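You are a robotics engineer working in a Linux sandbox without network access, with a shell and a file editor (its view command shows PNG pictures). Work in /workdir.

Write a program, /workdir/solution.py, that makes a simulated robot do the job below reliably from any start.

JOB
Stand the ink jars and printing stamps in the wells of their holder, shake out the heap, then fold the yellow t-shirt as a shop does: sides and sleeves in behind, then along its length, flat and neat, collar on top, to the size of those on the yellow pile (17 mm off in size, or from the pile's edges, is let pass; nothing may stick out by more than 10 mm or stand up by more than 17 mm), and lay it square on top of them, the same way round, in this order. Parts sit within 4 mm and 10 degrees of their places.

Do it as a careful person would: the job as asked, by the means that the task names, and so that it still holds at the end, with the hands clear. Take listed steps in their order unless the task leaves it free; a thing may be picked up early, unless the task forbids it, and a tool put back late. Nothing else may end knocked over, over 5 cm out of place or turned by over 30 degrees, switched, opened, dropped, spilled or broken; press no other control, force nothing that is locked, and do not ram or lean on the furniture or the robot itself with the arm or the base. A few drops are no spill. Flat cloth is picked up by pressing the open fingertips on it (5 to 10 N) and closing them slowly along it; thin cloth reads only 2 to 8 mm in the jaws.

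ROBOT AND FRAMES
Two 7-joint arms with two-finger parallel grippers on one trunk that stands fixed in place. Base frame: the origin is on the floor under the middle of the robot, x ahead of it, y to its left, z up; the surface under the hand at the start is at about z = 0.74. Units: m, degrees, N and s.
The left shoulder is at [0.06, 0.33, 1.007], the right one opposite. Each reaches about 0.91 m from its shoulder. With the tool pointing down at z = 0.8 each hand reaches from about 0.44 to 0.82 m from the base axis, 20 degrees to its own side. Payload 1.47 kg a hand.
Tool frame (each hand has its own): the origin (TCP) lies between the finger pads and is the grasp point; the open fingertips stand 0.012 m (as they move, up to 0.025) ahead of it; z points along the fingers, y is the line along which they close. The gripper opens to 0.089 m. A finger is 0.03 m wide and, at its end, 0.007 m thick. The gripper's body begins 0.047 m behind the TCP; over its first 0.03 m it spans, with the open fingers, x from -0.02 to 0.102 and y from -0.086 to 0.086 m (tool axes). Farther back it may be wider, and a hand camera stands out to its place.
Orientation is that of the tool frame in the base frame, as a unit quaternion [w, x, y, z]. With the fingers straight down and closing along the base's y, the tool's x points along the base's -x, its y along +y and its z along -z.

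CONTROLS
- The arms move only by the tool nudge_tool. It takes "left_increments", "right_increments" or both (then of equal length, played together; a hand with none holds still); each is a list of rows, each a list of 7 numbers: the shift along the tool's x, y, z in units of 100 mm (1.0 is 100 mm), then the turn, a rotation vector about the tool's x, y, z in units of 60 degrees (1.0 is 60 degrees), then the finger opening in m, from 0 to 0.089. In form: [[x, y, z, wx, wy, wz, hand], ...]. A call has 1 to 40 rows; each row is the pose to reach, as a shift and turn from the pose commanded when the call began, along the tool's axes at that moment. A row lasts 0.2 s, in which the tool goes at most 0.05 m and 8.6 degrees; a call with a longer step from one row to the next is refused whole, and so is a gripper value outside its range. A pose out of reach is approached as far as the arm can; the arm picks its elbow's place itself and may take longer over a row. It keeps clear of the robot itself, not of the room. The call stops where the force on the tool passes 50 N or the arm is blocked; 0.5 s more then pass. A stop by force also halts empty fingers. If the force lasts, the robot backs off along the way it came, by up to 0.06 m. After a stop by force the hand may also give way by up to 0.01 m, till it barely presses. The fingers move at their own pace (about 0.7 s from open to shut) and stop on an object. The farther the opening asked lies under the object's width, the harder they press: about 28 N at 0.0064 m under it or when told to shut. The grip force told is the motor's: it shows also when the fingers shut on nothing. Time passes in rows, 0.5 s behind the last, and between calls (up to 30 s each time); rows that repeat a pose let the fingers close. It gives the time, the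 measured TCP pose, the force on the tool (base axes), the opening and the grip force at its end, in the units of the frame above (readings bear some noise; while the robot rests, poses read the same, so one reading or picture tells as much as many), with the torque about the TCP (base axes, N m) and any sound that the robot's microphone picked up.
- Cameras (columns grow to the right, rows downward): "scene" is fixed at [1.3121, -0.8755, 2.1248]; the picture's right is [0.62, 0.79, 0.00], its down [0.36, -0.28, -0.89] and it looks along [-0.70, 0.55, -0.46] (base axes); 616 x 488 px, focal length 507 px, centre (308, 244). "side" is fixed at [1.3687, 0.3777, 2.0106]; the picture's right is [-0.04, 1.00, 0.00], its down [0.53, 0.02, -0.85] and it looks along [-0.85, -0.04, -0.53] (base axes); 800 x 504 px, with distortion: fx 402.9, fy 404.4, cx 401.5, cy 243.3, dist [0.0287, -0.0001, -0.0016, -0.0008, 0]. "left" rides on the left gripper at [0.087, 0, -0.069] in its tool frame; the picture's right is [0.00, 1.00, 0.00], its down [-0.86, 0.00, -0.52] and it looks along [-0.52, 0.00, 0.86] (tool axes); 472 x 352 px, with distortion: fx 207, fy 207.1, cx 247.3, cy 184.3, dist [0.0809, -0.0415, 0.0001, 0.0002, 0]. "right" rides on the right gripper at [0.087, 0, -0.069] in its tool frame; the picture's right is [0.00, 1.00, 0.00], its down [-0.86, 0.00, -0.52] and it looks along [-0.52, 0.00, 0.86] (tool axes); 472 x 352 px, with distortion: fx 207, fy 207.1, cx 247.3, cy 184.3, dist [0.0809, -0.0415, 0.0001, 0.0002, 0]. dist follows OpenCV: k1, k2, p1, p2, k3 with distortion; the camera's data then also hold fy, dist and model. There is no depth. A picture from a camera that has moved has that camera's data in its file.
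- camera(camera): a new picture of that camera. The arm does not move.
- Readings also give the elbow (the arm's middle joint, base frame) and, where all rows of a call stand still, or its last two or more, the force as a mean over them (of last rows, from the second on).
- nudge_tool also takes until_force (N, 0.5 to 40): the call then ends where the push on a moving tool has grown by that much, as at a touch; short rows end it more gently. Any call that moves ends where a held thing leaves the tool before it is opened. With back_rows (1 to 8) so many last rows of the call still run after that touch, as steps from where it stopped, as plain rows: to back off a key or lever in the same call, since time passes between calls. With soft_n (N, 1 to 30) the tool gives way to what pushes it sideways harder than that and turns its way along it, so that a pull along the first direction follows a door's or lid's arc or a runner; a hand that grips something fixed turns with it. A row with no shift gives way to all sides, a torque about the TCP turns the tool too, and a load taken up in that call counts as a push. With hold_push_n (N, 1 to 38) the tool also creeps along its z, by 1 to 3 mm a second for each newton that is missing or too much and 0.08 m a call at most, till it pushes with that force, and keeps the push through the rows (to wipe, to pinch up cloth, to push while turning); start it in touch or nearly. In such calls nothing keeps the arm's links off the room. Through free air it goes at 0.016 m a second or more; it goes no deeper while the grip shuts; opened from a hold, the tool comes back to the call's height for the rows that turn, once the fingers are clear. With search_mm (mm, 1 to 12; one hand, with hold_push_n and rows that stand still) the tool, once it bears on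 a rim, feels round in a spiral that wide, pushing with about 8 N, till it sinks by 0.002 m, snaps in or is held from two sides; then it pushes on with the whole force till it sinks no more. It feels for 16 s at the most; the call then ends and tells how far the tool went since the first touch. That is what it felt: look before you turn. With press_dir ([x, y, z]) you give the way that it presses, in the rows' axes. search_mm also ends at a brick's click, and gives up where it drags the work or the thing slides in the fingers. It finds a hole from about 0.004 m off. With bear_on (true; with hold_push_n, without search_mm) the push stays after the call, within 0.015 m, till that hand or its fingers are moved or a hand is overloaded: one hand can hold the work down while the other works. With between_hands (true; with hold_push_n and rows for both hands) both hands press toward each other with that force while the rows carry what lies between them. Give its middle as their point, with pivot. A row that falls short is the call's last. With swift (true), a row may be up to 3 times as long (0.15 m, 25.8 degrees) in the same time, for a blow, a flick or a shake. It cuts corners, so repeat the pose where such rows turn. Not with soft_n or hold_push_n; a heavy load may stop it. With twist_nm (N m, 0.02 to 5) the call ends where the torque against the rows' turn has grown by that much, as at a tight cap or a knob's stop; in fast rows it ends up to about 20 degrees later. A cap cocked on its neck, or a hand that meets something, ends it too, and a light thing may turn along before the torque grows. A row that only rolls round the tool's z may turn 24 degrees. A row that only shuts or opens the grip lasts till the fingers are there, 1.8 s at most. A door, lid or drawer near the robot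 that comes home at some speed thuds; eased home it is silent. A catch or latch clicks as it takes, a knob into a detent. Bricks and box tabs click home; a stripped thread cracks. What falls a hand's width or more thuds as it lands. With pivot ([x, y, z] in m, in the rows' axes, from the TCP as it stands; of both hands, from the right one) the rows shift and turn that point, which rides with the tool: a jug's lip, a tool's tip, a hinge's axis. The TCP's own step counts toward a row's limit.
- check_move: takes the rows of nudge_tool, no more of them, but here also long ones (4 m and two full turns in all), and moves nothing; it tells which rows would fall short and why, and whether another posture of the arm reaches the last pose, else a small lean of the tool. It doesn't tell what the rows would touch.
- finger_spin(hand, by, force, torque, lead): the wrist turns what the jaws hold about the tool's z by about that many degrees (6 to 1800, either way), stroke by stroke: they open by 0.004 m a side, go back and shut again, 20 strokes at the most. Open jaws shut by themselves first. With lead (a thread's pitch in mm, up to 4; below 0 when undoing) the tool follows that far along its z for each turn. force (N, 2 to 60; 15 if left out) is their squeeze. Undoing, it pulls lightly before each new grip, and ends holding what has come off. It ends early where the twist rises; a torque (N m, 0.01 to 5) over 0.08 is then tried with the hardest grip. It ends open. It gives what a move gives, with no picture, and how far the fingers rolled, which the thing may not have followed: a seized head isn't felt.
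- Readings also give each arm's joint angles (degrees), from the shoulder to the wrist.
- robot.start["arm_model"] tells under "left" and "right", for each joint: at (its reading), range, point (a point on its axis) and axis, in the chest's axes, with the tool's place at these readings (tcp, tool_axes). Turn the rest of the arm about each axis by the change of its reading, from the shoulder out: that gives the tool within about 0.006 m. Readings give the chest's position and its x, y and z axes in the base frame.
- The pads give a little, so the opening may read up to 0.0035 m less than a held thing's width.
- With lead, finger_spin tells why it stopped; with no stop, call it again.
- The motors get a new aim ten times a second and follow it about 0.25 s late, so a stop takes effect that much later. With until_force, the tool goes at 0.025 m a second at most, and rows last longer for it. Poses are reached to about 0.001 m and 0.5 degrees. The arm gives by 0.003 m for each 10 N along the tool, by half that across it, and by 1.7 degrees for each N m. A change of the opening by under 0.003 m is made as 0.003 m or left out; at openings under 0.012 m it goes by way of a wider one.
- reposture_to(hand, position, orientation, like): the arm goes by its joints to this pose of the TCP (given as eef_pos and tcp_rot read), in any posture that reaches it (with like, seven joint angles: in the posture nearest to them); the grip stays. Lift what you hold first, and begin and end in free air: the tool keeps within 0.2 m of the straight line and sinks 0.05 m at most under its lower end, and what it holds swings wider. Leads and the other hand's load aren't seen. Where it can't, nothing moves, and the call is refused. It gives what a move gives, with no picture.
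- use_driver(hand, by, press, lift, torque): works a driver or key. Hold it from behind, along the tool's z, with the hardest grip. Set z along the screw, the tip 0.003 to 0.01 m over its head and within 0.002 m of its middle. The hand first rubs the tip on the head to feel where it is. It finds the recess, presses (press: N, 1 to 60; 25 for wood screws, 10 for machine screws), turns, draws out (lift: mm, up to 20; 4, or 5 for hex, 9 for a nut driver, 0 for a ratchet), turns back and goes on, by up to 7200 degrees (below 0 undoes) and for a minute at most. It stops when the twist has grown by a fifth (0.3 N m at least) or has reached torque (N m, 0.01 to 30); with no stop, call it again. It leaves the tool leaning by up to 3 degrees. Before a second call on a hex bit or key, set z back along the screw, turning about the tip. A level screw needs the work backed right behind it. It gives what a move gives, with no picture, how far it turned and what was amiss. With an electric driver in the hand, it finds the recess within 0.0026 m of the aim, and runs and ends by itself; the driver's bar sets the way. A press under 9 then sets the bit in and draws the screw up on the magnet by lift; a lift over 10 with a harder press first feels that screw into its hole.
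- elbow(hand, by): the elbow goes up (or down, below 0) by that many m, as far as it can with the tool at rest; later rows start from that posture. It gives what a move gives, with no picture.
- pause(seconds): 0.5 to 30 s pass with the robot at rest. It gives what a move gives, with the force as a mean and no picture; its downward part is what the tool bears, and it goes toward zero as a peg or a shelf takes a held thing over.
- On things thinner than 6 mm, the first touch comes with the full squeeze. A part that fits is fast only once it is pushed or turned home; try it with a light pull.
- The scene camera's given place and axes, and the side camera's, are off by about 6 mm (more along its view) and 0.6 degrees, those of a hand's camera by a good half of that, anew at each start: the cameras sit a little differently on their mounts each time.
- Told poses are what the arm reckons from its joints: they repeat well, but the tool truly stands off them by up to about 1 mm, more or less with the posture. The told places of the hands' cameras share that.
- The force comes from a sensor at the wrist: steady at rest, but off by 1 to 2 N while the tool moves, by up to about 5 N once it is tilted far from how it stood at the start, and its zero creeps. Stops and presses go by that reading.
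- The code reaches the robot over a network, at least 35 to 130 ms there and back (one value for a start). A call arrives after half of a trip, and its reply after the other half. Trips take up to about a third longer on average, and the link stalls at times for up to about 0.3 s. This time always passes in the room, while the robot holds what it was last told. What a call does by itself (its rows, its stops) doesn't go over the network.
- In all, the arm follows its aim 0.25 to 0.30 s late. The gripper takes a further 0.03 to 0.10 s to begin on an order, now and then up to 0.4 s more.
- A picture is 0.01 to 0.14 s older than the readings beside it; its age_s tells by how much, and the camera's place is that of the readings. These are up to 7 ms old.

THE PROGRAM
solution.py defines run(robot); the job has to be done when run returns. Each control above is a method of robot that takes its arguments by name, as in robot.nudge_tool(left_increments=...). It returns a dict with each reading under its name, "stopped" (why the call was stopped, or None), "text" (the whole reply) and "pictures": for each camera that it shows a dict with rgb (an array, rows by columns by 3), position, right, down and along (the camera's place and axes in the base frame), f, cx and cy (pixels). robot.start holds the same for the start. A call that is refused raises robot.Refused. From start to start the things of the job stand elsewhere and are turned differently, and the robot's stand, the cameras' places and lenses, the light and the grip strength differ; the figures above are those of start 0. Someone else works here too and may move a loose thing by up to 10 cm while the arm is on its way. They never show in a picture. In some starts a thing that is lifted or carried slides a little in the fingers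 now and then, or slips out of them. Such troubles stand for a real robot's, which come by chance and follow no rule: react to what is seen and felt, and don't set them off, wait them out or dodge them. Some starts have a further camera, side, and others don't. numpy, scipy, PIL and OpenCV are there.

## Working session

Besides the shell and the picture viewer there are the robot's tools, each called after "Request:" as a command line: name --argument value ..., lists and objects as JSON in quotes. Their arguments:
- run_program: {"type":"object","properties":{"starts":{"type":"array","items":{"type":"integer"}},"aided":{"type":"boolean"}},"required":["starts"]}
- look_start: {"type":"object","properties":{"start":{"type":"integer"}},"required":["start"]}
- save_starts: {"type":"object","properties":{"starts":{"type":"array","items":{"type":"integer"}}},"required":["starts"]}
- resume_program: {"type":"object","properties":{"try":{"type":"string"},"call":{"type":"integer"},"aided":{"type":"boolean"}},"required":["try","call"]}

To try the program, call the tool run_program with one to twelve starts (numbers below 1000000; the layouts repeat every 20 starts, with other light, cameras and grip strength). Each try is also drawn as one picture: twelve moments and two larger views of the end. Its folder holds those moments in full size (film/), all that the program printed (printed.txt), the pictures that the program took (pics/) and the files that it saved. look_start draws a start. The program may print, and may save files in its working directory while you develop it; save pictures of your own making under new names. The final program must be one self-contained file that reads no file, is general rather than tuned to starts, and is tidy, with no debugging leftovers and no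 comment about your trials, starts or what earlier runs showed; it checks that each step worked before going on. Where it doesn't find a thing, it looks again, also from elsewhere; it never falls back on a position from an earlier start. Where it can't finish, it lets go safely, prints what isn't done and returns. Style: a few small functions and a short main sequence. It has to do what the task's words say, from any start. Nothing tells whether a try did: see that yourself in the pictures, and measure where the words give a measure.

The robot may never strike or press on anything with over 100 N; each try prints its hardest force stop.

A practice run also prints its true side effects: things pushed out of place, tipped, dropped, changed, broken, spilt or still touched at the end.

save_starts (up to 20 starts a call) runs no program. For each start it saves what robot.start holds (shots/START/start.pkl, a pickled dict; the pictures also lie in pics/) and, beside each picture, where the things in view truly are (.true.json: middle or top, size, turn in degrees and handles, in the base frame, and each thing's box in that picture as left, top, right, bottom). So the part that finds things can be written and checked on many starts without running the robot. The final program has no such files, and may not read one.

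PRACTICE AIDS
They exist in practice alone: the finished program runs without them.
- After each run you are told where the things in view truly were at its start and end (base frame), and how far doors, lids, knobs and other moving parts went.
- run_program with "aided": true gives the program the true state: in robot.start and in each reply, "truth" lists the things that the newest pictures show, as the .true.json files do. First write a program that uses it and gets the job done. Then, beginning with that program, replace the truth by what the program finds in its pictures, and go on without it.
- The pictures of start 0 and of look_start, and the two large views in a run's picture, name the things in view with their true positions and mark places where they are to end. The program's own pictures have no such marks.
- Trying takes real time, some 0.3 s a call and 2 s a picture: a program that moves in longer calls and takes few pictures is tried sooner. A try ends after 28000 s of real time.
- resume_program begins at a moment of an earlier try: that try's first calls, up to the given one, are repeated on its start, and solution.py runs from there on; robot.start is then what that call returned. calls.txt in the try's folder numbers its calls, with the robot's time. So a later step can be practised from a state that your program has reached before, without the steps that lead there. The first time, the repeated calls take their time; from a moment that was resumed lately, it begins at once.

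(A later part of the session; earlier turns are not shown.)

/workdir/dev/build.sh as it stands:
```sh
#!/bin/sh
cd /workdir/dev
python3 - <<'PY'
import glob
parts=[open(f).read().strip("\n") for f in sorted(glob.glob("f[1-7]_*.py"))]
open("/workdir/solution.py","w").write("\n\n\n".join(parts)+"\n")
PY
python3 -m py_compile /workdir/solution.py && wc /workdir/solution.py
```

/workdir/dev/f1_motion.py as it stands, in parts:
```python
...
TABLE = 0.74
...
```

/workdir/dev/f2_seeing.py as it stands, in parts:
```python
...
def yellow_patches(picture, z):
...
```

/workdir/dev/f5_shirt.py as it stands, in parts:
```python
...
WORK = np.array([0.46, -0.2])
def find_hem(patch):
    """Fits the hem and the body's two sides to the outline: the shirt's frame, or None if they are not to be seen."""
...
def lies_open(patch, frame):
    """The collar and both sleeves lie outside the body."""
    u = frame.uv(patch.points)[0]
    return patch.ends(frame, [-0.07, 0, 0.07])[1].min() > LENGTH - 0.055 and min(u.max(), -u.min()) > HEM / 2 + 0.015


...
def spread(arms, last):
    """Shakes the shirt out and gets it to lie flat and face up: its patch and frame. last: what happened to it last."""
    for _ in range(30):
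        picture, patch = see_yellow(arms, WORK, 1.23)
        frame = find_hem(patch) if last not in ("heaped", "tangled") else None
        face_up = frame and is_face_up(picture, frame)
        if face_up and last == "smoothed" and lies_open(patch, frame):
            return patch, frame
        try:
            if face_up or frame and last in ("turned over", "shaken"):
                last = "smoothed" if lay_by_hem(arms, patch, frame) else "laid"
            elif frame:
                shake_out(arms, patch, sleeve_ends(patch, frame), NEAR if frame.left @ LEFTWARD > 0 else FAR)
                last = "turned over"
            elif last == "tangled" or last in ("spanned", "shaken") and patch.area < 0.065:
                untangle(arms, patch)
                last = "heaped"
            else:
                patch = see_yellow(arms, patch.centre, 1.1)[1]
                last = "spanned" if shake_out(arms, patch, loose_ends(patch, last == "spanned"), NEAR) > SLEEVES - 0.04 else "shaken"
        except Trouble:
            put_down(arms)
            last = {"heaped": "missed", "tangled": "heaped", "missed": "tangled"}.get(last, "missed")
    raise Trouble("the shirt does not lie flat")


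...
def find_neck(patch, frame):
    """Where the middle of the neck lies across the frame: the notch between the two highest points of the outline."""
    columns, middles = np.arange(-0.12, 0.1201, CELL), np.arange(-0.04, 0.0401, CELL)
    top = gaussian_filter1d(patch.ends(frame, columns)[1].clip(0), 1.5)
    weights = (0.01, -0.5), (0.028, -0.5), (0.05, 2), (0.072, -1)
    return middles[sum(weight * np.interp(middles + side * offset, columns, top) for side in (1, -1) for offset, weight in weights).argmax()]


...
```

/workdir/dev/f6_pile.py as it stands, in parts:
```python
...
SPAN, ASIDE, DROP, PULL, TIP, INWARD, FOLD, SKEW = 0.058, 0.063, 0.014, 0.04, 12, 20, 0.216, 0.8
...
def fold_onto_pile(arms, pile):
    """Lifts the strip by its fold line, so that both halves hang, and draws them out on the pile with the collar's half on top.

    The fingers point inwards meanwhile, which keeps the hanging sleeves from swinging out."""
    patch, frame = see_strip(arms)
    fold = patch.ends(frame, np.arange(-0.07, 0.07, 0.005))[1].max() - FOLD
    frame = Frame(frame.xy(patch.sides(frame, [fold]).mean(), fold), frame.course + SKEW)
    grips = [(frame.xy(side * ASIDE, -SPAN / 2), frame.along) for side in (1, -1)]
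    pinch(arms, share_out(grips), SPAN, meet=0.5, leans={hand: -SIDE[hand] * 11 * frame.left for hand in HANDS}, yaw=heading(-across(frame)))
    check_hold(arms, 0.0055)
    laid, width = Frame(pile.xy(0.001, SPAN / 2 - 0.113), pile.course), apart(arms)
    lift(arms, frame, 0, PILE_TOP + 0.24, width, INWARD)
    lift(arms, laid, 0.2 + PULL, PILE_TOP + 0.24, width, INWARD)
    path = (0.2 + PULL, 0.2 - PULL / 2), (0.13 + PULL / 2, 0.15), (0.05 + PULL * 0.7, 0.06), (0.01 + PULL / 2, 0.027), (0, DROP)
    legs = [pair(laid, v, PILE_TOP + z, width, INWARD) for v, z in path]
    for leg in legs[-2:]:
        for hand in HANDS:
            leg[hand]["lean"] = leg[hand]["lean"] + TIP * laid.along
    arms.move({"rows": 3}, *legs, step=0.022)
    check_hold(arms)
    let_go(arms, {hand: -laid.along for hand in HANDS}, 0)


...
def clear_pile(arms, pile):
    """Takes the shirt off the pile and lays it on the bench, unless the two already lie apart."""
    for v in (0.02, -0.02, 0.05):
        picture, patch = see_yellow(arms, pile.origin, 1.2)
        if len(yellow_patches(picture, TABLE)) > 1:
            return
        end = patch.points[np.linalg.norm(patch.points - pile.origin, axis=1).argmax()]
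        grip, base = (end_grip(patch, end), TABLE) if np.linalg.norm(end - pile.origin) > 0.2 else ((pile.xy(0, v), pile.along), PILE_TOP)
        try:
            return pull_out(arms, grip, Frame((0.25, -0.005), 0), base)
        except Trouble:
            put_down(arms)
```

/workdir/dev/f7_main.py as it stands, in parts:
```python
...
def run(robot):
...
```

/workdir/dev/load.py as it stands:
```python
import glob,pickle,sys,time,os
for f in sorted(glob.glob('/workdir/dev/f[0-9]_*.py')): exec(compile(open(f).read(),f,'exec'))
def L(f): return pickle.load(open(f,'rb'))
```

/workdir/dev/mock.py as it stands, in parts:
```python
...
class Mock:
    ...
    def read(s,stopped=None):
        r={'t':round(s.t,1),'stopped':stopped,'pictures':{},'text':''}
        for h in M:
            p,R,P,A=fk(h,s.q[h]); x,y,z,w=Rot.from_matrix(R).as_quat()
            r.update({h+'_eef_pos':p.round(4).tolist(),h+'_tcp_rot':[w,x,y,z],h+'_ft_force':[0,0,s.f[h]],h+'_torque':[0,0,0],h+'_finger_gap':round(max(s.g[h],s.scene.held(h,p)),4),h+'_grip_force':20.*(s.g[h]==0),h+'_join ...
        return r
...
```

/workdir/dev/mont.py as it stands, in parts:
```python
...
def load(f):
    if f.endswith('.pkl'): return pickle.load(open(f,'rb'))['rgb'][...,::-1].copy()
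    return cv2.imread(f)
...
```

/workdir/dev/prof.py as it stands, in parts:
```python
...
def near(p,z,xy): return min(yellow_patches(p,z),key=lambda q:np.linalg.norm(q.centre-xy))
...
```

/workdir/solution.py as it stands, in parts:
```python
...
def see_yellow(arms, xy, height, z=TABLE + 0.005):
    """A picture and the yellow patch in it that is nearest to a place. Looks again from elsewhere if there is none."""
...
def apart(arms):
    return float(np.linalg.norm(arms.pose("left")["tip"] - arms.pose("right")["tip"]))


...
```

Request:
run_program --starts '[312,314,315,317,320,322]'

```text
start 312: the program ran to its end; ended at 798 s after 368 calls; force stops 0; side effects: none; picture: runs/034_start312/film.png
truly, at the start (base frame, m): fabric ink jar middle [0.315, 0.128, 0.775], turned -90.0 degrees; fabric ink jar middle [0.383, 0.14, 0.775], turned -90.0 degrees; fabric ink jar middle [0.451, 0.128, 0.775], turned -90.0 degrees; printing stamp middle [0.516, 0.133, 0.767], turned -90.0 degrees; printing stamp middle [0.572, 0.133, 0.767], turned -90.0 degrees; yellow t-shirt middle [0.317, -0.151, 0.772], its own corners (two of the hem, then the upper outer ends) [[0.396, -0.147, 0.741], [0.324, -0.156, 0.741], [0.268, -0.053, 0.741], [0.372, -0.228, 0.741]], the middle of its top edge [0.233, -0.129, 0.745], 21% lying open; ink holder middle [0.44, 0.246, 0.757], turned -90.0 degrees; ink board middle [0.44, 0.188, 0.748], turned -90.0 degrees
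truly, at the end (base frame, m): fabric ink jar middle [0.324, 0.246, 0.781], turned -94.0 degrees; fabric ink jar middle [0.383, 0.245, 0.781], turned -90.0 degrees; fabric ink jar middle [0.446, 0.246, 0.781], turned -90.0 degrees; printing stamp middle [0.507, 0.246, 0.773], turned -90.0 degrees; printing stamp middle [0.562, 0.246, 0.773], turned -89.0 degrees; yellow t-shirt middle [0.568, -0.74, 0.793], its own corners (two of the hem, then the upper outer ends) [[0.664, -0.72, 0.787], [0.66, -0.8, 0.796], [0.601, -0.694, 0.807], [0.639, -0.772, 0.79]], the middle of its top edge [0.678, -0.746, 0.783], 27% lying open; folded yellow t-shirt middle [0.576, -0.748, 0.771], turned -90.0 degrees; folded yellow t-shirt middle [0.579, -0.747, 0.75], turned -90.0 degrees; ink holder middle [0.44, 0.246, 0.757], turned -90.0 degrees; ink board middle [0.44, 0.188, 0.748], turned -90.0 degrees
strip 286 0 [ 6.  -4.7 -4.6]
stack 373 -1 [12.  4.] [ 0.1 -0.9] [7.5 7. ]
stack 405 -1 [5.7 8.9] [ 1.  -2.1] [5.8 8.2]
stack 438 -1 [6.2 6.5] [ 0.8 -1.8] [5.8 5.8]
strip 626 0 [ 2.7 -5.9  3.6]
stack 714 0.012 [16.2 -2.7] [ 4.5 -2.4] [8.9 2.7]
stack 747 0.012 [9.  1.7] [ 4.5 -0.6] [6.3 3.6]
stack 777 0.012 [7.3 2.6] [4.5 1.2] [4.5 3.6]

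start 314: the program ran to its end; ended at 471 s after 242 calls; force stops 0; side effects: none; picture: runs/034_start314/film.png
truly, at the start (base frame, m): fabric ink jar middle [0.315, 0.128, 0.775], turned -90.0 degrees; fabric ink jar middle [0.383, 0.14, 0.775], turned -90.0 degrees; fabric ink jar middle [0.451, 0.128, 0.775], turned -90.0 degrees; printing stamp middle [0.516, 0.133, 0.767], turned -90.0 degrees; printing stamp middle [0.572, 0.133, 0.767], turned -90.0 degrees; yellow t-shirt middle [0.317, -0.151, 0.772], its own corners (two of the hem, then the upper outer ends) [[0.396, -0.147, 0.741], [0.324, -0.156, 0.741], [0.268, -0.053, 0.741], [0.372, -0.228, 0.741]], the middle of its top edge [0.233, -0.129, 0.745], 21% lying open; ink holder middle [0.44, 0.246, 0.757], turned -90.0 degrees; ink board middle [0.44, 0.188, 0.748], turned -90.0 degrees
truly, at the end (base frame, m): fabric ink jar middle [0.325, 0.246, 0.781], turned -90.0 degrees; fabric ink jar middle [0.386, 0.245, 0.781], turned -90.0 degrees; fabric ink jar middle [0.448, 0.245, 0.781], turned -90.0 degrees; printing stamp middle [0.507, 0.245, 0.773], turned -90.0 degrees; printing stamp middle [0.561, 0.245, 0.773], turned -89.0 degrees; yellow t-shirt middle [0.472, -0.641, 0.793], its own corners (two of the hem, then the upper outer ends) [[0.568, -0.59, 0.788], [0.577, -0.687, 0.788], [0.494, -0.583, 0.797], [0.515, -0.63, 0.786]], the middle of its top edge [0.579, -0.649, 0.784], 27% lying open; ink holder middle [0.44, 0.246, 0.757], turned -90.0 degrees; ink board middle [0.44, 0.188, 0.748], turned -90.0 degrees
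strip 321 0 [7.  5.4 1.1]
stack 408 -1 [16.3  0.5] [-1.2 -0.7] [11.   4.8]
stack 441 -1 [7.  1.9] [-0.3 -0.9] [4.2 5.1]
trouble the yellow cloth is not to be seen
The shirt is not folded on the pile in its place: the yellow cloth is not to be seen.

start 315: the program ran to its end; ended at 866 s after 444 calls; force stops 0; side effects: none; picture: runs/034_start315/film.png
truly, at the start (base frame, m): fabric ink jar middle [0.315, 0.128, 0.775], turned -90.0 degrees; fabric ink jar middle [0.383, 0.14, 0.775], turned -90.0 degrees; fabric ink jar middle [0.451, 0.128, 0.775], turned -90.0 degrees; printing stamp middle [0.516, 0.133, 0.767], turned -90.0 degrees; printing stamp middle [0.572, 0.133, 0.767], turned -90.0 degrees; yellow t-shirt middle [0.317, -0.151, 0.772], its own corners (two of the hem, then the upper outer ends) [[0.396, -0.147, 0.741], [0.324, -0.156, 0.741], [0.268, -0.053, 0.741], [0.372, -0.228, 0.741]], the middle of its top edge [0.233, -0.129, 0.745], 21% lying open; ink holder middle [0.44, 0.246, 0.757], turned -90.0 degrees; ink board middle [0.44, 0.188, 0.748], turned -90.0 degrees
truly, at the end (base frame, m): fabric ink jar middle [0.325, 0.246, 0.781], turned -90.0 degrees; fabric ink jar middle [0.384, 0.246, 0.781], turned -82.0 degrees; fabric ink jar middle [0.447, 0.246, 0.781], turned -90.0 degrees; printing stamp middle [0.508, 0.249, 0.773], turned -90.0 degrees; printing stamp middle [0.562, 0.249, 0.773], turned -91.0 degrees; yellow t-shirt middle [0.648, -0.626, 0.795], its own corners (two of the hem, then the upper outer ends) [[0.753, -0.592, 0.789], [0.714, -0.682, 0.785], [0.709, -0.592, 0.8], [0.687, -0.643, 0.793]], the middle of its top edge [0.766, -0.64, 0.78], 27% lying open; folded yellow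 t-shirt middle [0.65, -0.633, 0.771], turned -101.0 degrees; folded yellow t-shirt middle [0.647, -0.641, 0.75], turned -102.0 degrees; ink holder middle [0.441, 0.248, 0.757], turned -89.0 degrees; ink board middle [0.44, 0.188, 0.748], turned -90.0 degrees
trouble stopped in row 5 (left hand): the held thing left the tool; the commanded pose is now the measured one
strip 411 0 [ 6.9  0.  -0.6]
stack 499 -1 [9.8 5. ] [0.8 0.5] [5.7 8.5]
stack 531 -1 [8.4 7.9] [2.2 1.9] [ 5.7 11.3]
stack 569 -1 [6.9 6.5] [2.2 1.9] [5.7 9.9]
strip 758 0 [  9.1 -10.2  -8.3]
stack 849 0.012 [ 5.3 -2.4] [-0.9  8.9] [8.3 5.3]

start 317: the program ran to its end; ended at 708 s after 342 calls; force stops 0; side effects: none; picture: runs/034_start317/film.png
truly, at the start (base frame, m): fabric ink jar middle [0.315, 0.128, 0.775], turned -90.0 degrees; fabric ink jar middle [0.383, 0.14, 0.775], turned -90.0 degrees; fabric ink jar middle [0.451, 0.128, 0.775], turned -90.0 degrees; printing stamp middle [0.516, 0.133, 0.767], turned -90.0 degrees; printing stamp middle [0.572, 0.133, 0.767], turned -90.0 degrees; yellow t-shirt middle [0.323, -0.133, 0.772], its own corners (two of the hem, then the upper outer ends) [[0.244, -0.138, 0.741], [0.316, -0.129, 0.741], [0.372, -0.231, 0.741], [0.268, -0.056, 0.741]], the middle of its top edge [0.407, -0.155, 0.745], 21% lying open; ink board middle [0.44, 0.188, 0.748], turned -90.0 degrees; ink holder middle [0.44, 0.246, 0.757], turned -90.0 degrees
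truly, at the end (base frame, m): fabric ink jar middle [0.323, 0.245, 0.781], turned -90.0 degrees; fabric ink jar middle [0.385, 0.246, 0.781], turned -90.0 degrees; fabric ink jar middle [0.448, 0.245, 0.781], turned -89.0 degrees; printing stamp middle [0.507, 0.246, 0.773], turned -90.0 degrees; printing stamp middle [0.561, 0.245, 0.773], turned -89.0 degrees; yellow t-shirt middle [0.529, -0.639, 0.794], its own corners (two of the hem, then the upper outer ends) [[0.623, -0.563, 0.79], [0.616, -0.679, 0.788], [0.572, -0.583, 0.796], [0.57, -0.631, 0.794]], the middle of its top edge [0.615, -0.572, 0.796], 27% lying open; folded yellow t-shirt middle [0.534, -0.637, 0.771], turned -65.0 degrees; folded yellow t-shirt middle [0.534, -0.644, 0.75], turned -65.0 degrees; ink holder middle [0.44, 0.246, 0.757], turned -90.0 degrees; ink board middle [0.44, 0.188, 0.748], turned -90.0 degrees
strip 316 0 [-1.6  2.3  3.1]
stack 396 -1 [ 4.4 -2.5] [ 1.2 -1.5] [5.2 2.7]
strip 576 0 [12.2 -9.3  3.8]
stack 658 0.012 [7.7 1.6] [ 2.8 -0.7] [9.  7.5]
stack 690 0.012 [4.4 1.6] [ 3.2 -0.7] [5.7 7. ]

start 320: the program ran to its end; ended at 2130 s after 972 calls; force stops 0; side effects: none; picture: runs/034_start320/film.png
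truly, at the start (base frame, m): fabric ink jar middle [0.315, 0.128, 0.775], turned -90.0 degrees; fabric ink jar middle [0.383, 0.14, 0.775], turned -90.0 degrees; fabric ink jar middle [0.451, 0.128, 0.775], turned -90.0 degrees; printing stamp middle [0.516, 0.133, 0.767], turned -90.0 degrees; printing stamp middle [0.572, 0.133, 0.767], turned -90.0 degrees; yellow t-shirt middle [0.323, -0.133, 0.772], its own corners (two of the hem, then the upper outer ends) [[0.244, -0.137, 0.741], [0.316, -0.128, 0.741], [0.372, -0.231, 0.741], [0.268, -0.056, 0.741]], the middle of its top edge [0.407, -0.155, 0.745], 21% lying open; ink holder middle [0.44, 0.246, 0.757], turned -90.0 degrees; ink board middle [0.44, 0.188, 0.748], turned -90.0 degrees
truly, at the end (base frame, m): fabric ink jar middle [0.324, 0.246, 0.781], turned -90.0 degrees; fabric ink jar middle [0.384, 0.246, 0.781], turned -90.0 degrees; fabric ink jar middle [0.448, 0.246, 0.781], turned -90.0 degrees; printing stamp middle [0.507, 0.246, 0.773], turned -90.0 degrees; printing stamp middle [0.562, 0.246, 0.773], turned -88.0 degrees; yellow t-shirt middle [0.494, -0.194, 0.75], its own corners (two of the hem, then the upper outer ends) [[0.696, -0.175, 0.742], [0.672, -0.138, 0.742], [0.439, -0.195, 0.741], [0.373, -0.206, 0.764]], the middle of its top edge [0.321, -0.276, 0.742], 69% lying open; type leaflet middle [0.909, 0.108, 0.873], turned -90.0 degrees; ink board middle [0.44, 0.188, 0.748], turned -90.0 degrees; ink holder middle [0.44, 0.246, 0.757], turned -90.0 degrees; folded yellow t-shirt middle [0.555, -0.66, 0.771], turned -67.0 degrees; folded yellow t-shirt middle [0.554, -0.667, 0.75], turned -67.0 degrees
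trouble the part is not in the fingers
strip 333 0 [ 4.  -2.8 -0.1]
stack 423 -1 [7.7 0. ] [-2.8  5.3] [9.5 3.9]
stack 456 -1 [7.8 1.9] [-2.7  7.2] [9.6 3.8]
stack 489 -1 [5.1 4. ] [-2.   5.1] [7.4 5.8]
trouble the left arm found no way
trouble the left arm found no way
strip 968 0 [-32.4 -14.4  -9.1]
strip 1003 0 [-20.    1.    1.4]
trouble a hand holds too little cloth
trouble the shirt does not lie flat
The shirt is not folded on the pile in its place: the shirt does not lie flat.

start 322: the program ran to its end; ended at 1550 s after 716 calls; force stops 0; side effects: none; picture: runs/034_start322/film.png
truly, at the start (base frame, m): fabric ink jar middle [0.315, 0.128, 0.775], turned -90.0 degrees; fabric ink jar middle [0.383, 0.14, 0.775], turned -90.0 degrees; fabric ink jar middle [0.451, 0.128, 0.775], turned -90.0 degrees; printing stamp middle [0.516, 0.133, 0.767], turned -90.0 degrees; printing stamp middle [0.572, 0.133, 0.767], turned -90.0 degrees; yellow t-shirt middle [0.317, -0.151, 0.772], its own corners (two of the hem, then the upper outer ends) [[0.396, -0.147, 0.741], [0.324, -0.156, 0.741], [0.268, -0.053, 0.741], [0.372, -0.228, 0.741]], the middle of its top edge [0.233, -0.129, 0.745], 21% lying open; ink holder middle [0.44, 0.246, 0.757], turned -90.0 degrees; ink board middle [0.44, 0.188, 0.748], turned -90.0 degrees
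truly, at the end (base frame, m): fabric ink jar middle [0.324, 0.246, 0.781], turned -95.0 degrees; fabric ink jar middle [0.384, 0.246, 0.781], turned -90.0 degrees; fabric ink jar middle [0.447, 0.246, 0.781], turned -91.0 degrees; printing stamp middle [0.508, 0.246, 0.773], turned -90.0 degrees; printing stamp middle [0.562, 0.246, 0.773], turned -91.0 degrees; yellow t-shirt middle [0.574, -0.7, 0.794], its own corners (two of the hem, then the upper outer ends) [[0.677, -0.701, 0.79], [0.656, -0.771, 0.788], [0.619, -0.65, 0.806], [0.61, -0.723, 0.786]], the middle of its top edge [0.684, -0.718, 0.784], 26% lying open; ink holder middle [0.44, 0.246, 0.757], turned -90.0 degrees; ink board middle [0.44, 0.188, 0.748], turned -90.0 degrees
trouble stopped in row 5 (left hand): the held thing left the tool; the commanded pose is now the measured one
strip 304 0 [0.5 3.9 3.1]
stack 397 -1 [0.9 5.6] [ 3.9 -2.1] [1.7 5.5]
strip 583 0 [-10.   -4.9  -6.8]
trouble a hand holds too little cloth
strip 1450 0 [-7.6 -3.7 -4.9]
stack 1532 0.02 [-0.1  1. ] [-2.5  1. ] [2.6 5.9]
```

```bash
cd /workdir/dev; python3 fin2.py /tmp/fin2.png ../runs/034_start312 ../runs/034_start315 ../runs/034_start317 ../runs/034_start322; python3 prof.py /tmp/prof.png ../runs/034_*; ls ../runs/034_start314/pics | tail -12; tail -30 ../runs/034_start314/calls.txt; cat mont.py
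```

```text
312 n 6 pile 185 x 223 stack 196 x 238 beyond L 8 R 3 fold 7 collar 8
315 n 2 pile 179 x 217 stack 189 x 232 beyond L 9 R 1 fold 0 collar 15
317 n 4 pile 185 x 222 stack 191 x 230 beyond L 5 R 1 fold 3 collar 4
322 n 2 pile 182 x 221 stack 187 x 226 beyond L 2 R 3 fold -1 collar 6
034_start312  184  176  168  167  173  173 L 427  |  167  175  191  199  192 max 202 len 231 f-114 |  168  177  191  198  188 max 200 len 232 f-115
034_start314  182  182  179  173  177  176 L 427  |  176  180  186  196  202 max 203 len 228 f-110 |  178  178  186  192  194 max 195 len 228 f-111
034_start315  182  177  170  170  173  173 L 416  |  173  180  187  194  201 max 201 len 228 f-112 |  174  178  185  194  201 max 201 len 228 f-112
034_start317  169  175  171  169  175  177 L 426  |  172  174  182  182  188 max 189 len 226 f-111
034_start320  180  169  168  164  171  172 L 426  |  166  170  180  190  192 max 194 len 227 f-105 |  168  172  182  190  192 max 194 len 227 f-105
034_start322  177  175  175  178  178  179 L 434  |  179  180  186  187  189 max 193 len 230 f-116
262_right.json
262_right.png
265_right.json
265_right.png
274_right.json
274_right.png
277_right.json
277_right.png
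280_right.json
280_right.png
283_right.json
283_right.png
213 419.1 s reposture_to
214 428.5 s nudge_tool
215 434.8 s nudge_tool
216 436.4 s nudge_tool
217 438.0 s reposture_to
218 438.2 s camera
219 439.3 s nudge_tool
220 441.1 s reposture_to
221 441.2 s camera
222 442.3 s nudge_tool
223 443.7 s reposture_to
224 443.8 s camera
225 446.0 s reposture_to
226 447.2 s nudge_tool
227 450.4 s nudge_tool
228 455.7 s nudge_tool
229 457.3 s nudge_tool
230 458.4 s nudge_tool
231 460.2 s reposture_to
232 460.3 s camera
233 461.4 s nudge_tool
234 463.8 s reposture_to
235 463.9 s camera
236 465.1 s nudge_tool
237 466.5 s reposture_to
238 466.7 s camera
239 467.8 s nudge_tool
240 469.4 s reposture_to
241 469.5 s camera
242 470.8 s nudge_tool
import sys, cv2, numpy as np, pickle
def load(f):
    if f.endswith('.pkl'): return pickle.load(open(f,'rb'))['rgb'][...,::-1].copy()
    return cv2.imread(f)
out, cols, sc = sys.argv[1], int(sys.argv[2]), float(sys.argv[3])
T=[]
for f in sys.argv[4:]:
    im=load(f); im=cv2.resize(im,None,fx=sc,fy=sc,interpolation=cv2.INTER_CUBIC if sc>1 else cv2.INTER_AREA)
    cv2.putText(im,f.replace('runs/','')[-38:-4],(3,12),0,0.42,(255,255,255),1); T.append(im)
H=max(t.shape[0] for t in T); W=max(t.shape[1] for t in T)
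T=[cv2.copyMakeBorder(t,0,H-t.shape[0],0,W-t.shape[1],0) for t in T]
while len(T)%cols: T.append(np.zeros_like(T[0]))
cv2.imwrite(out,np.vstack([np.hstack(T[i:i+cols]) for i in range(0,len(T),cols)]))
```

View /tmp/fin2.png

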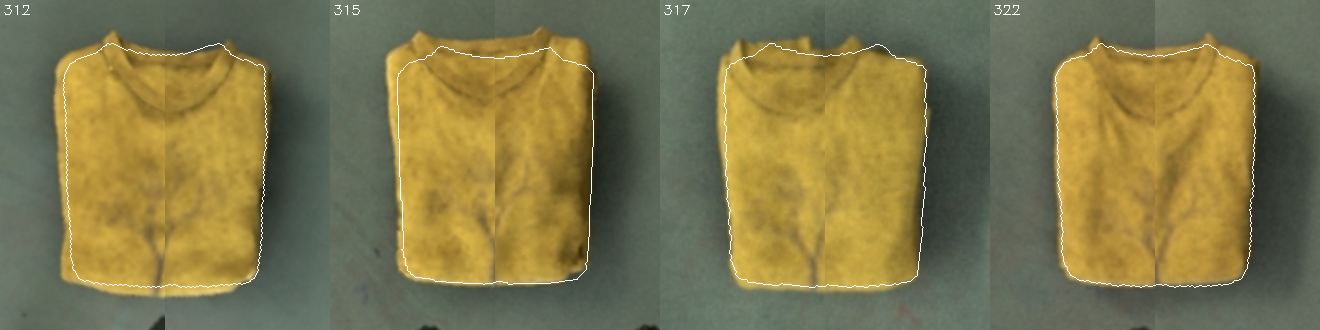

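View /tmp/prof.png

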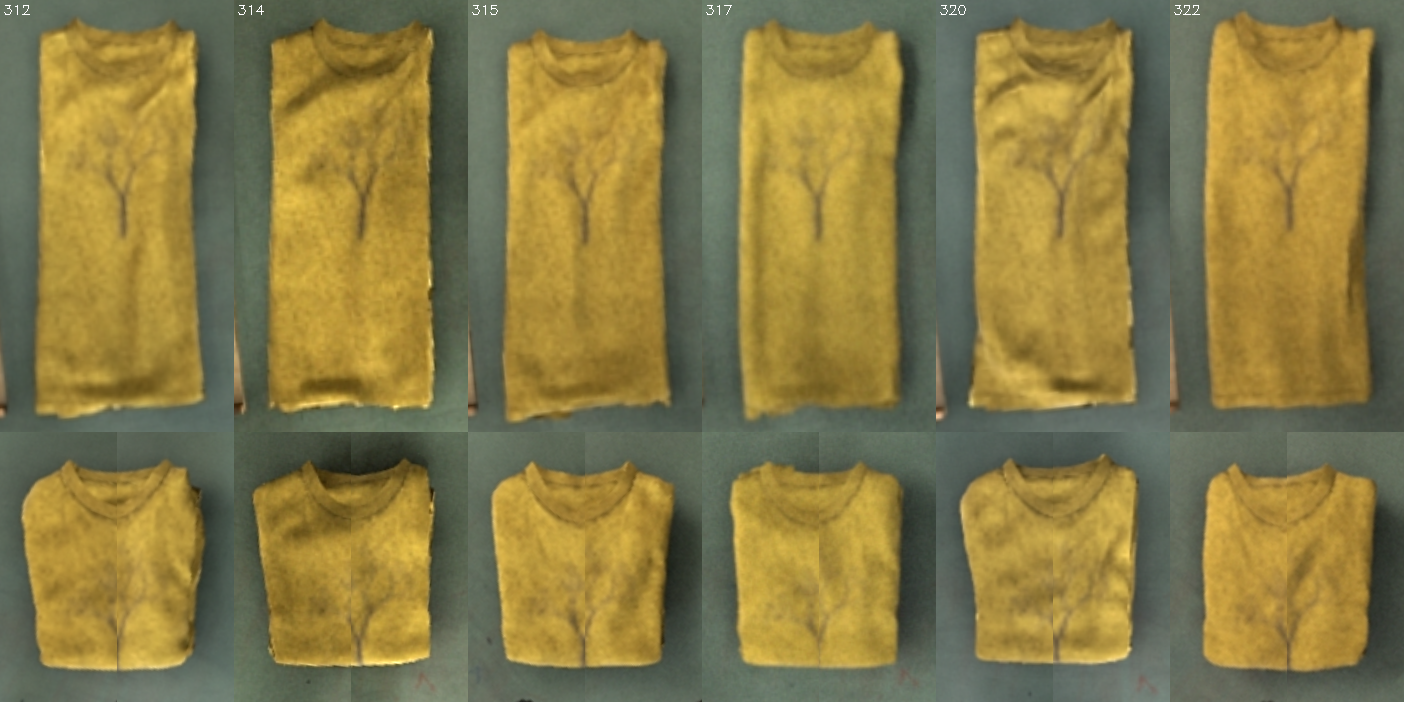

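```bash
cd /workdir; python3 dev/mont.py /tmp/m1.png 3 0.9 $(ls runs/034_start314/pics/*right.png | tail -6); ls runs/034_start320/pics/*right.png | wc -l; python3 - <<'PY'
import glob,json,subprocess
fs=[f for f in sorted(glob.glob('/workdir/runs/034_start320/pics/*right.png'),key=lambda f:int(f.split('/')[-1].split('_')[0])) if json.load(open(f[:-4]+'.json'))['position'][2]>1.27]
print(len(fs))
subprocess.run(['python3','/workdir/dev/mont.py','/tmp/m2.png','8','0.42']+fs[:64])
PY
```

```text
75
49
```

View /tmp/m1.png

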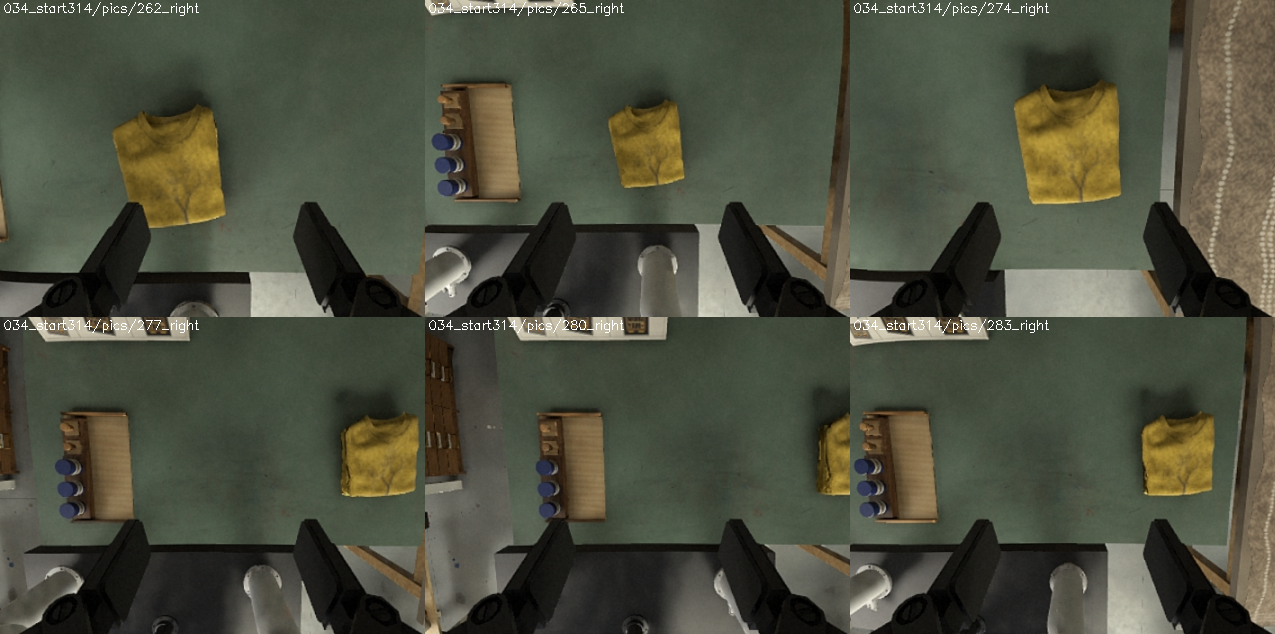

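View /tmp/m2.png

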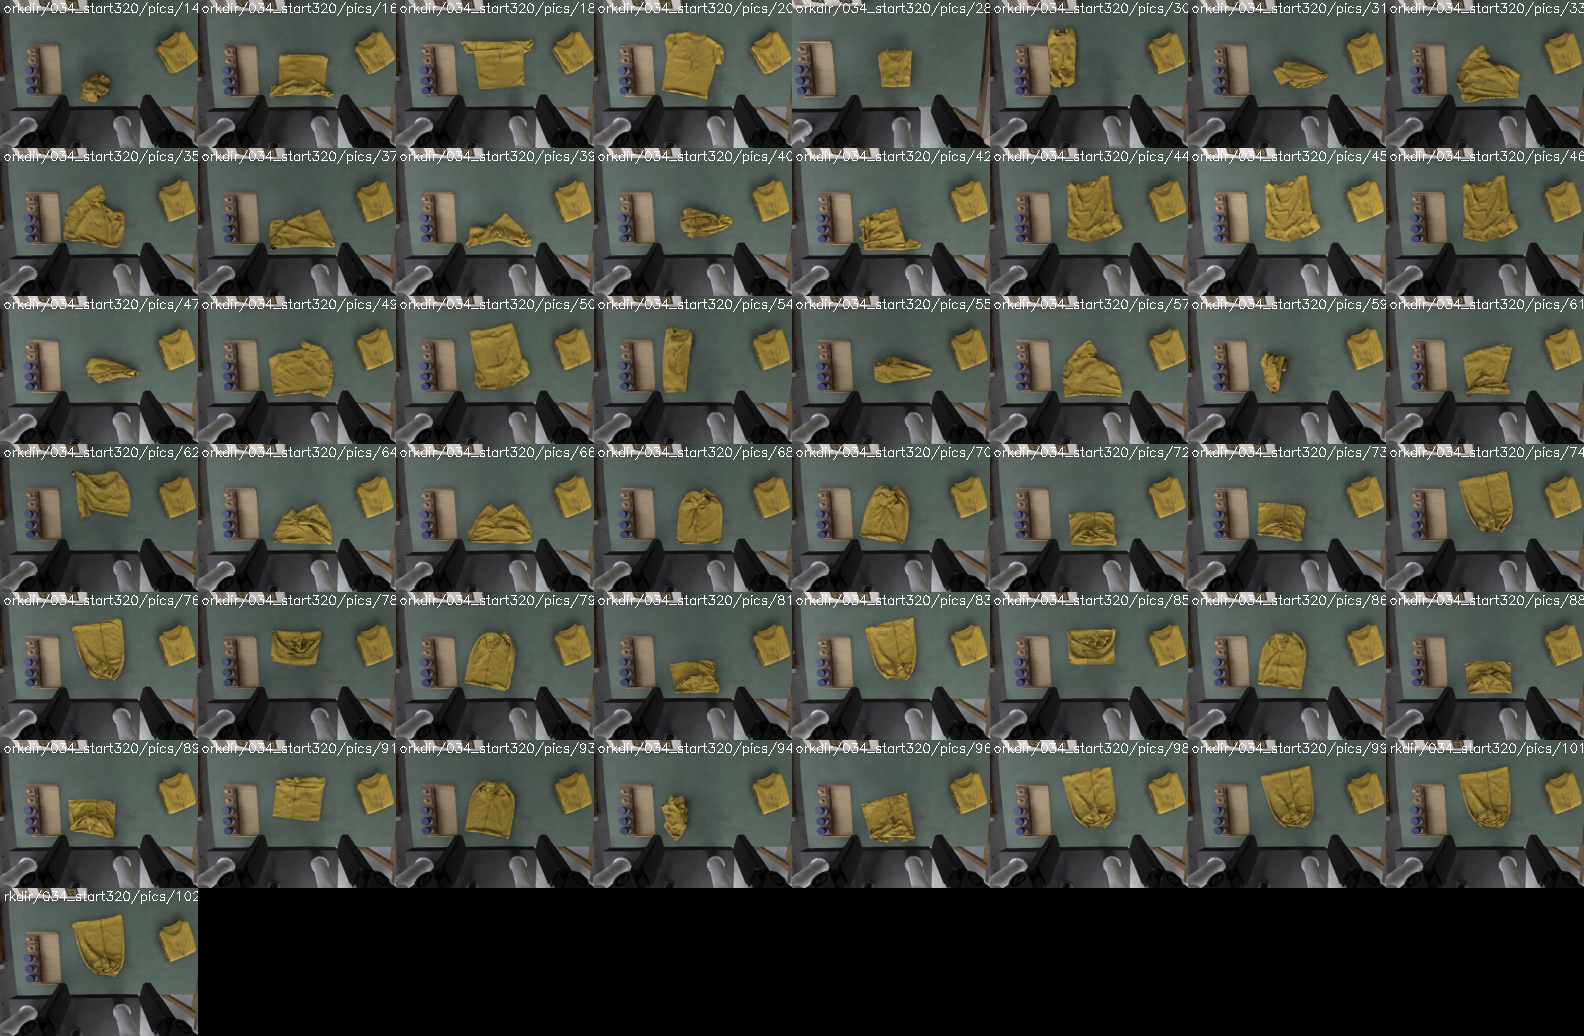

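```bash
cd /workdir/dev; cat > /tmp/q.py <<'PY'
import sys
__name__='x'
exec(open('/workdir/dev/prof.py').read())
p=load('/workdir/runs/034_start314/pics/265_right.png')
print([(np.round(q.centre,2),round(q.area,3)) for q in yellow_patches(p,TABLE)])
for d in sorted(glob.glob('/workdir/runs/034_*')+glob.glob('/workdir/runs/033_*')):
    fs=sorted(glob.glob(d+'/pics/*right.png'),key=lambda f:int(f.split('/')[-1].split('_')[0]))
    zs=np.array([json.load(open(f[:-4]+'.json'))['position'][2] for f in fs]); out=[]
    for i in range(len(fs)-1):
        if zs[i]>1.29 and 1.2<zs[i+1]<1.27:
            pa=near(load(fs[i]),0.745,WORK); fr=find_hem(pa)
            if fr: out.append((fs[i].split('/')[-1][:-10],round(1e3*find_neck(pa,fr))))
    print(d[-12:],out)
PY
timeout 200 python3 /tmp/q.py
```

```text
[(array([0.49, 0.23]), 0.018), (array([ 0.44, -0.3 ]), 0.049)]
033_start312 [('172', -10)]
033_start313 [('201', -14)]
033_start314 [('236', -18)]
033_start315 [('174', -16)]
033_start316 [('188', 4)]
033_start317 [('185', -4)]
033_start318 [('167', -16)]
033_start319 [('170', -8)]
033_start320 [('186', -6)]
033_start321 [('186', 0)]
033_start322 [('168', -10)]
033_start323 [('188', -2)]
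034_start312 [('172', -8), ('330', 16)]
034_start314 [('190', -12)]
034_start315 [('276', -10), ('432', 20)]
034_start317 [('185', 0), ('279', -38), ('316', -22)]
034_start320 [('202', -2), ('373', -40), ('506', 12)]
034_start322 [('183', -8), ('317', 26), ('719', -10)]
```

```bash
cd /workdir/dev; python3 - <<'PY'
def sub(f,a,b):
    s=open(f).read(); assert s.count(a)==1,(f,a,s.count(a)); open(f,'w').write(s.replace(a,b))
sub('f6_pile.py','pile.course), apart(arms)','pile.course - SKEW), apart(arms)')
sub('f6_pile.py','''        if len(yellow_patches(picture, TABLE)) > 1:
''','''        if sum(np.linalg.norm(other.centre - pile.origin) < 0.4 and other.area > 0.025 for other in yellow_patches(picture, TABLE)) > 1:
''')
sub('f5_shirt.py','''    for _ in range(30):
        picture, patch = see_yellow(arms, WORK, 1.23)
        frame = find_hem(patch) if last not in ("heaped", "tangled") else None
''','''    bunched = 0
    for _ in range(40):
        picture, patch = see_yellow(arms, WORK, 1.23)
        frame = find_hem(patch) if last not in ("heaped", "tangled") else None
        bunched += last == "smoothed" and not (frame and lies_open(patch, frame))
        if bunched == 3:
            bunched, frame, last = 0, None, "tangled"
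''')
PY
sh build.sh; python3 -m pyflakes ../solution.py 2>&1 | head; grep -n "print(\|open(" ../solution.py; mkdir -p old/035; cp f?_*.py ../solution.py old/035/
cat > /tmp/q2.py <<'PY'
import sys,types,json,glob,importlib.util
import numpy as np, cv2
spec=importlib.util.spec_from_file_location('s','/workdir/solution.py'); s=importlib.util.module_from_spec(spec); spec.loader.exec_module(s)
def load(f):
    j=json.load(open(f[:-4]+'.json')); p={k:(np.array(v) if isinstance(v,list) else v) for k,v in j.items()}
    p['rgb']=cv2.imread(f)[...,::-1].copy(); return p
# replay the spreading decisions on the saved pictures of the stuck run, with the moves stubbed out
fs=[f for f in sorted(glob.glob('/workdir/runs/034_start320/pics/*right.png'),key=lambda f:int(f.split('/')[-1].split('_')[0])) if json.load(open(f[:-4]+'.json'))['position'][2]>1.27][27:]
it=iter(fs); log=[]
def see(arms,xy,h,z=0.745):
    global cur
    if h>1.2: cur=load(next(it))
    return cur,min(s.yellow_patches(cur,z),key=lambda q:np.linalg.norm(q.centre-xy))
s.see_yellow=see
s.lay_by_hem=lambda *a:log.append('hem') or True
s.shake_out=lambda *a:log.append('shake') or 0.3
s.untangle=lambda *a:log.append('untangle')
try: s.spread(None,'spanned'); print('accepted')
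except StopIteration: pass
print(log)
p=load('/workdir/runs/034_start314/pics/265_right.png')
print(sum(np.linalg.norm(o.centre-[0.44,-0.3])<0.4 and o.area>0.025 for o in s.yellow_patches(p,s.TABLE)))
PY
timeout 200 python3 /tmp/q2.py
```

```text
 1154  7439 59846 /workdir/solution.py
python3.13: No module named pyflakes
787:def lies_open(patch, frame):
853:        bunched += last == "smoothed" and not (frame and lies_open(patch, frame))
857:        if face_up and last == "smoothed" and lies_open(patch, frame):
1153:            print(f"{undone}: {trouble}.")
['shake', 'hem', 'shake', 'hem', 'hem', 'untangle', 'shake', 'hem', 'hem', 'shake', 'hem', 'untangle', 'shake', 'hem', 'shake', 'hem', 'shake', 'hem', 'untangle', 'shake', 'hem', 'hem']
1
```

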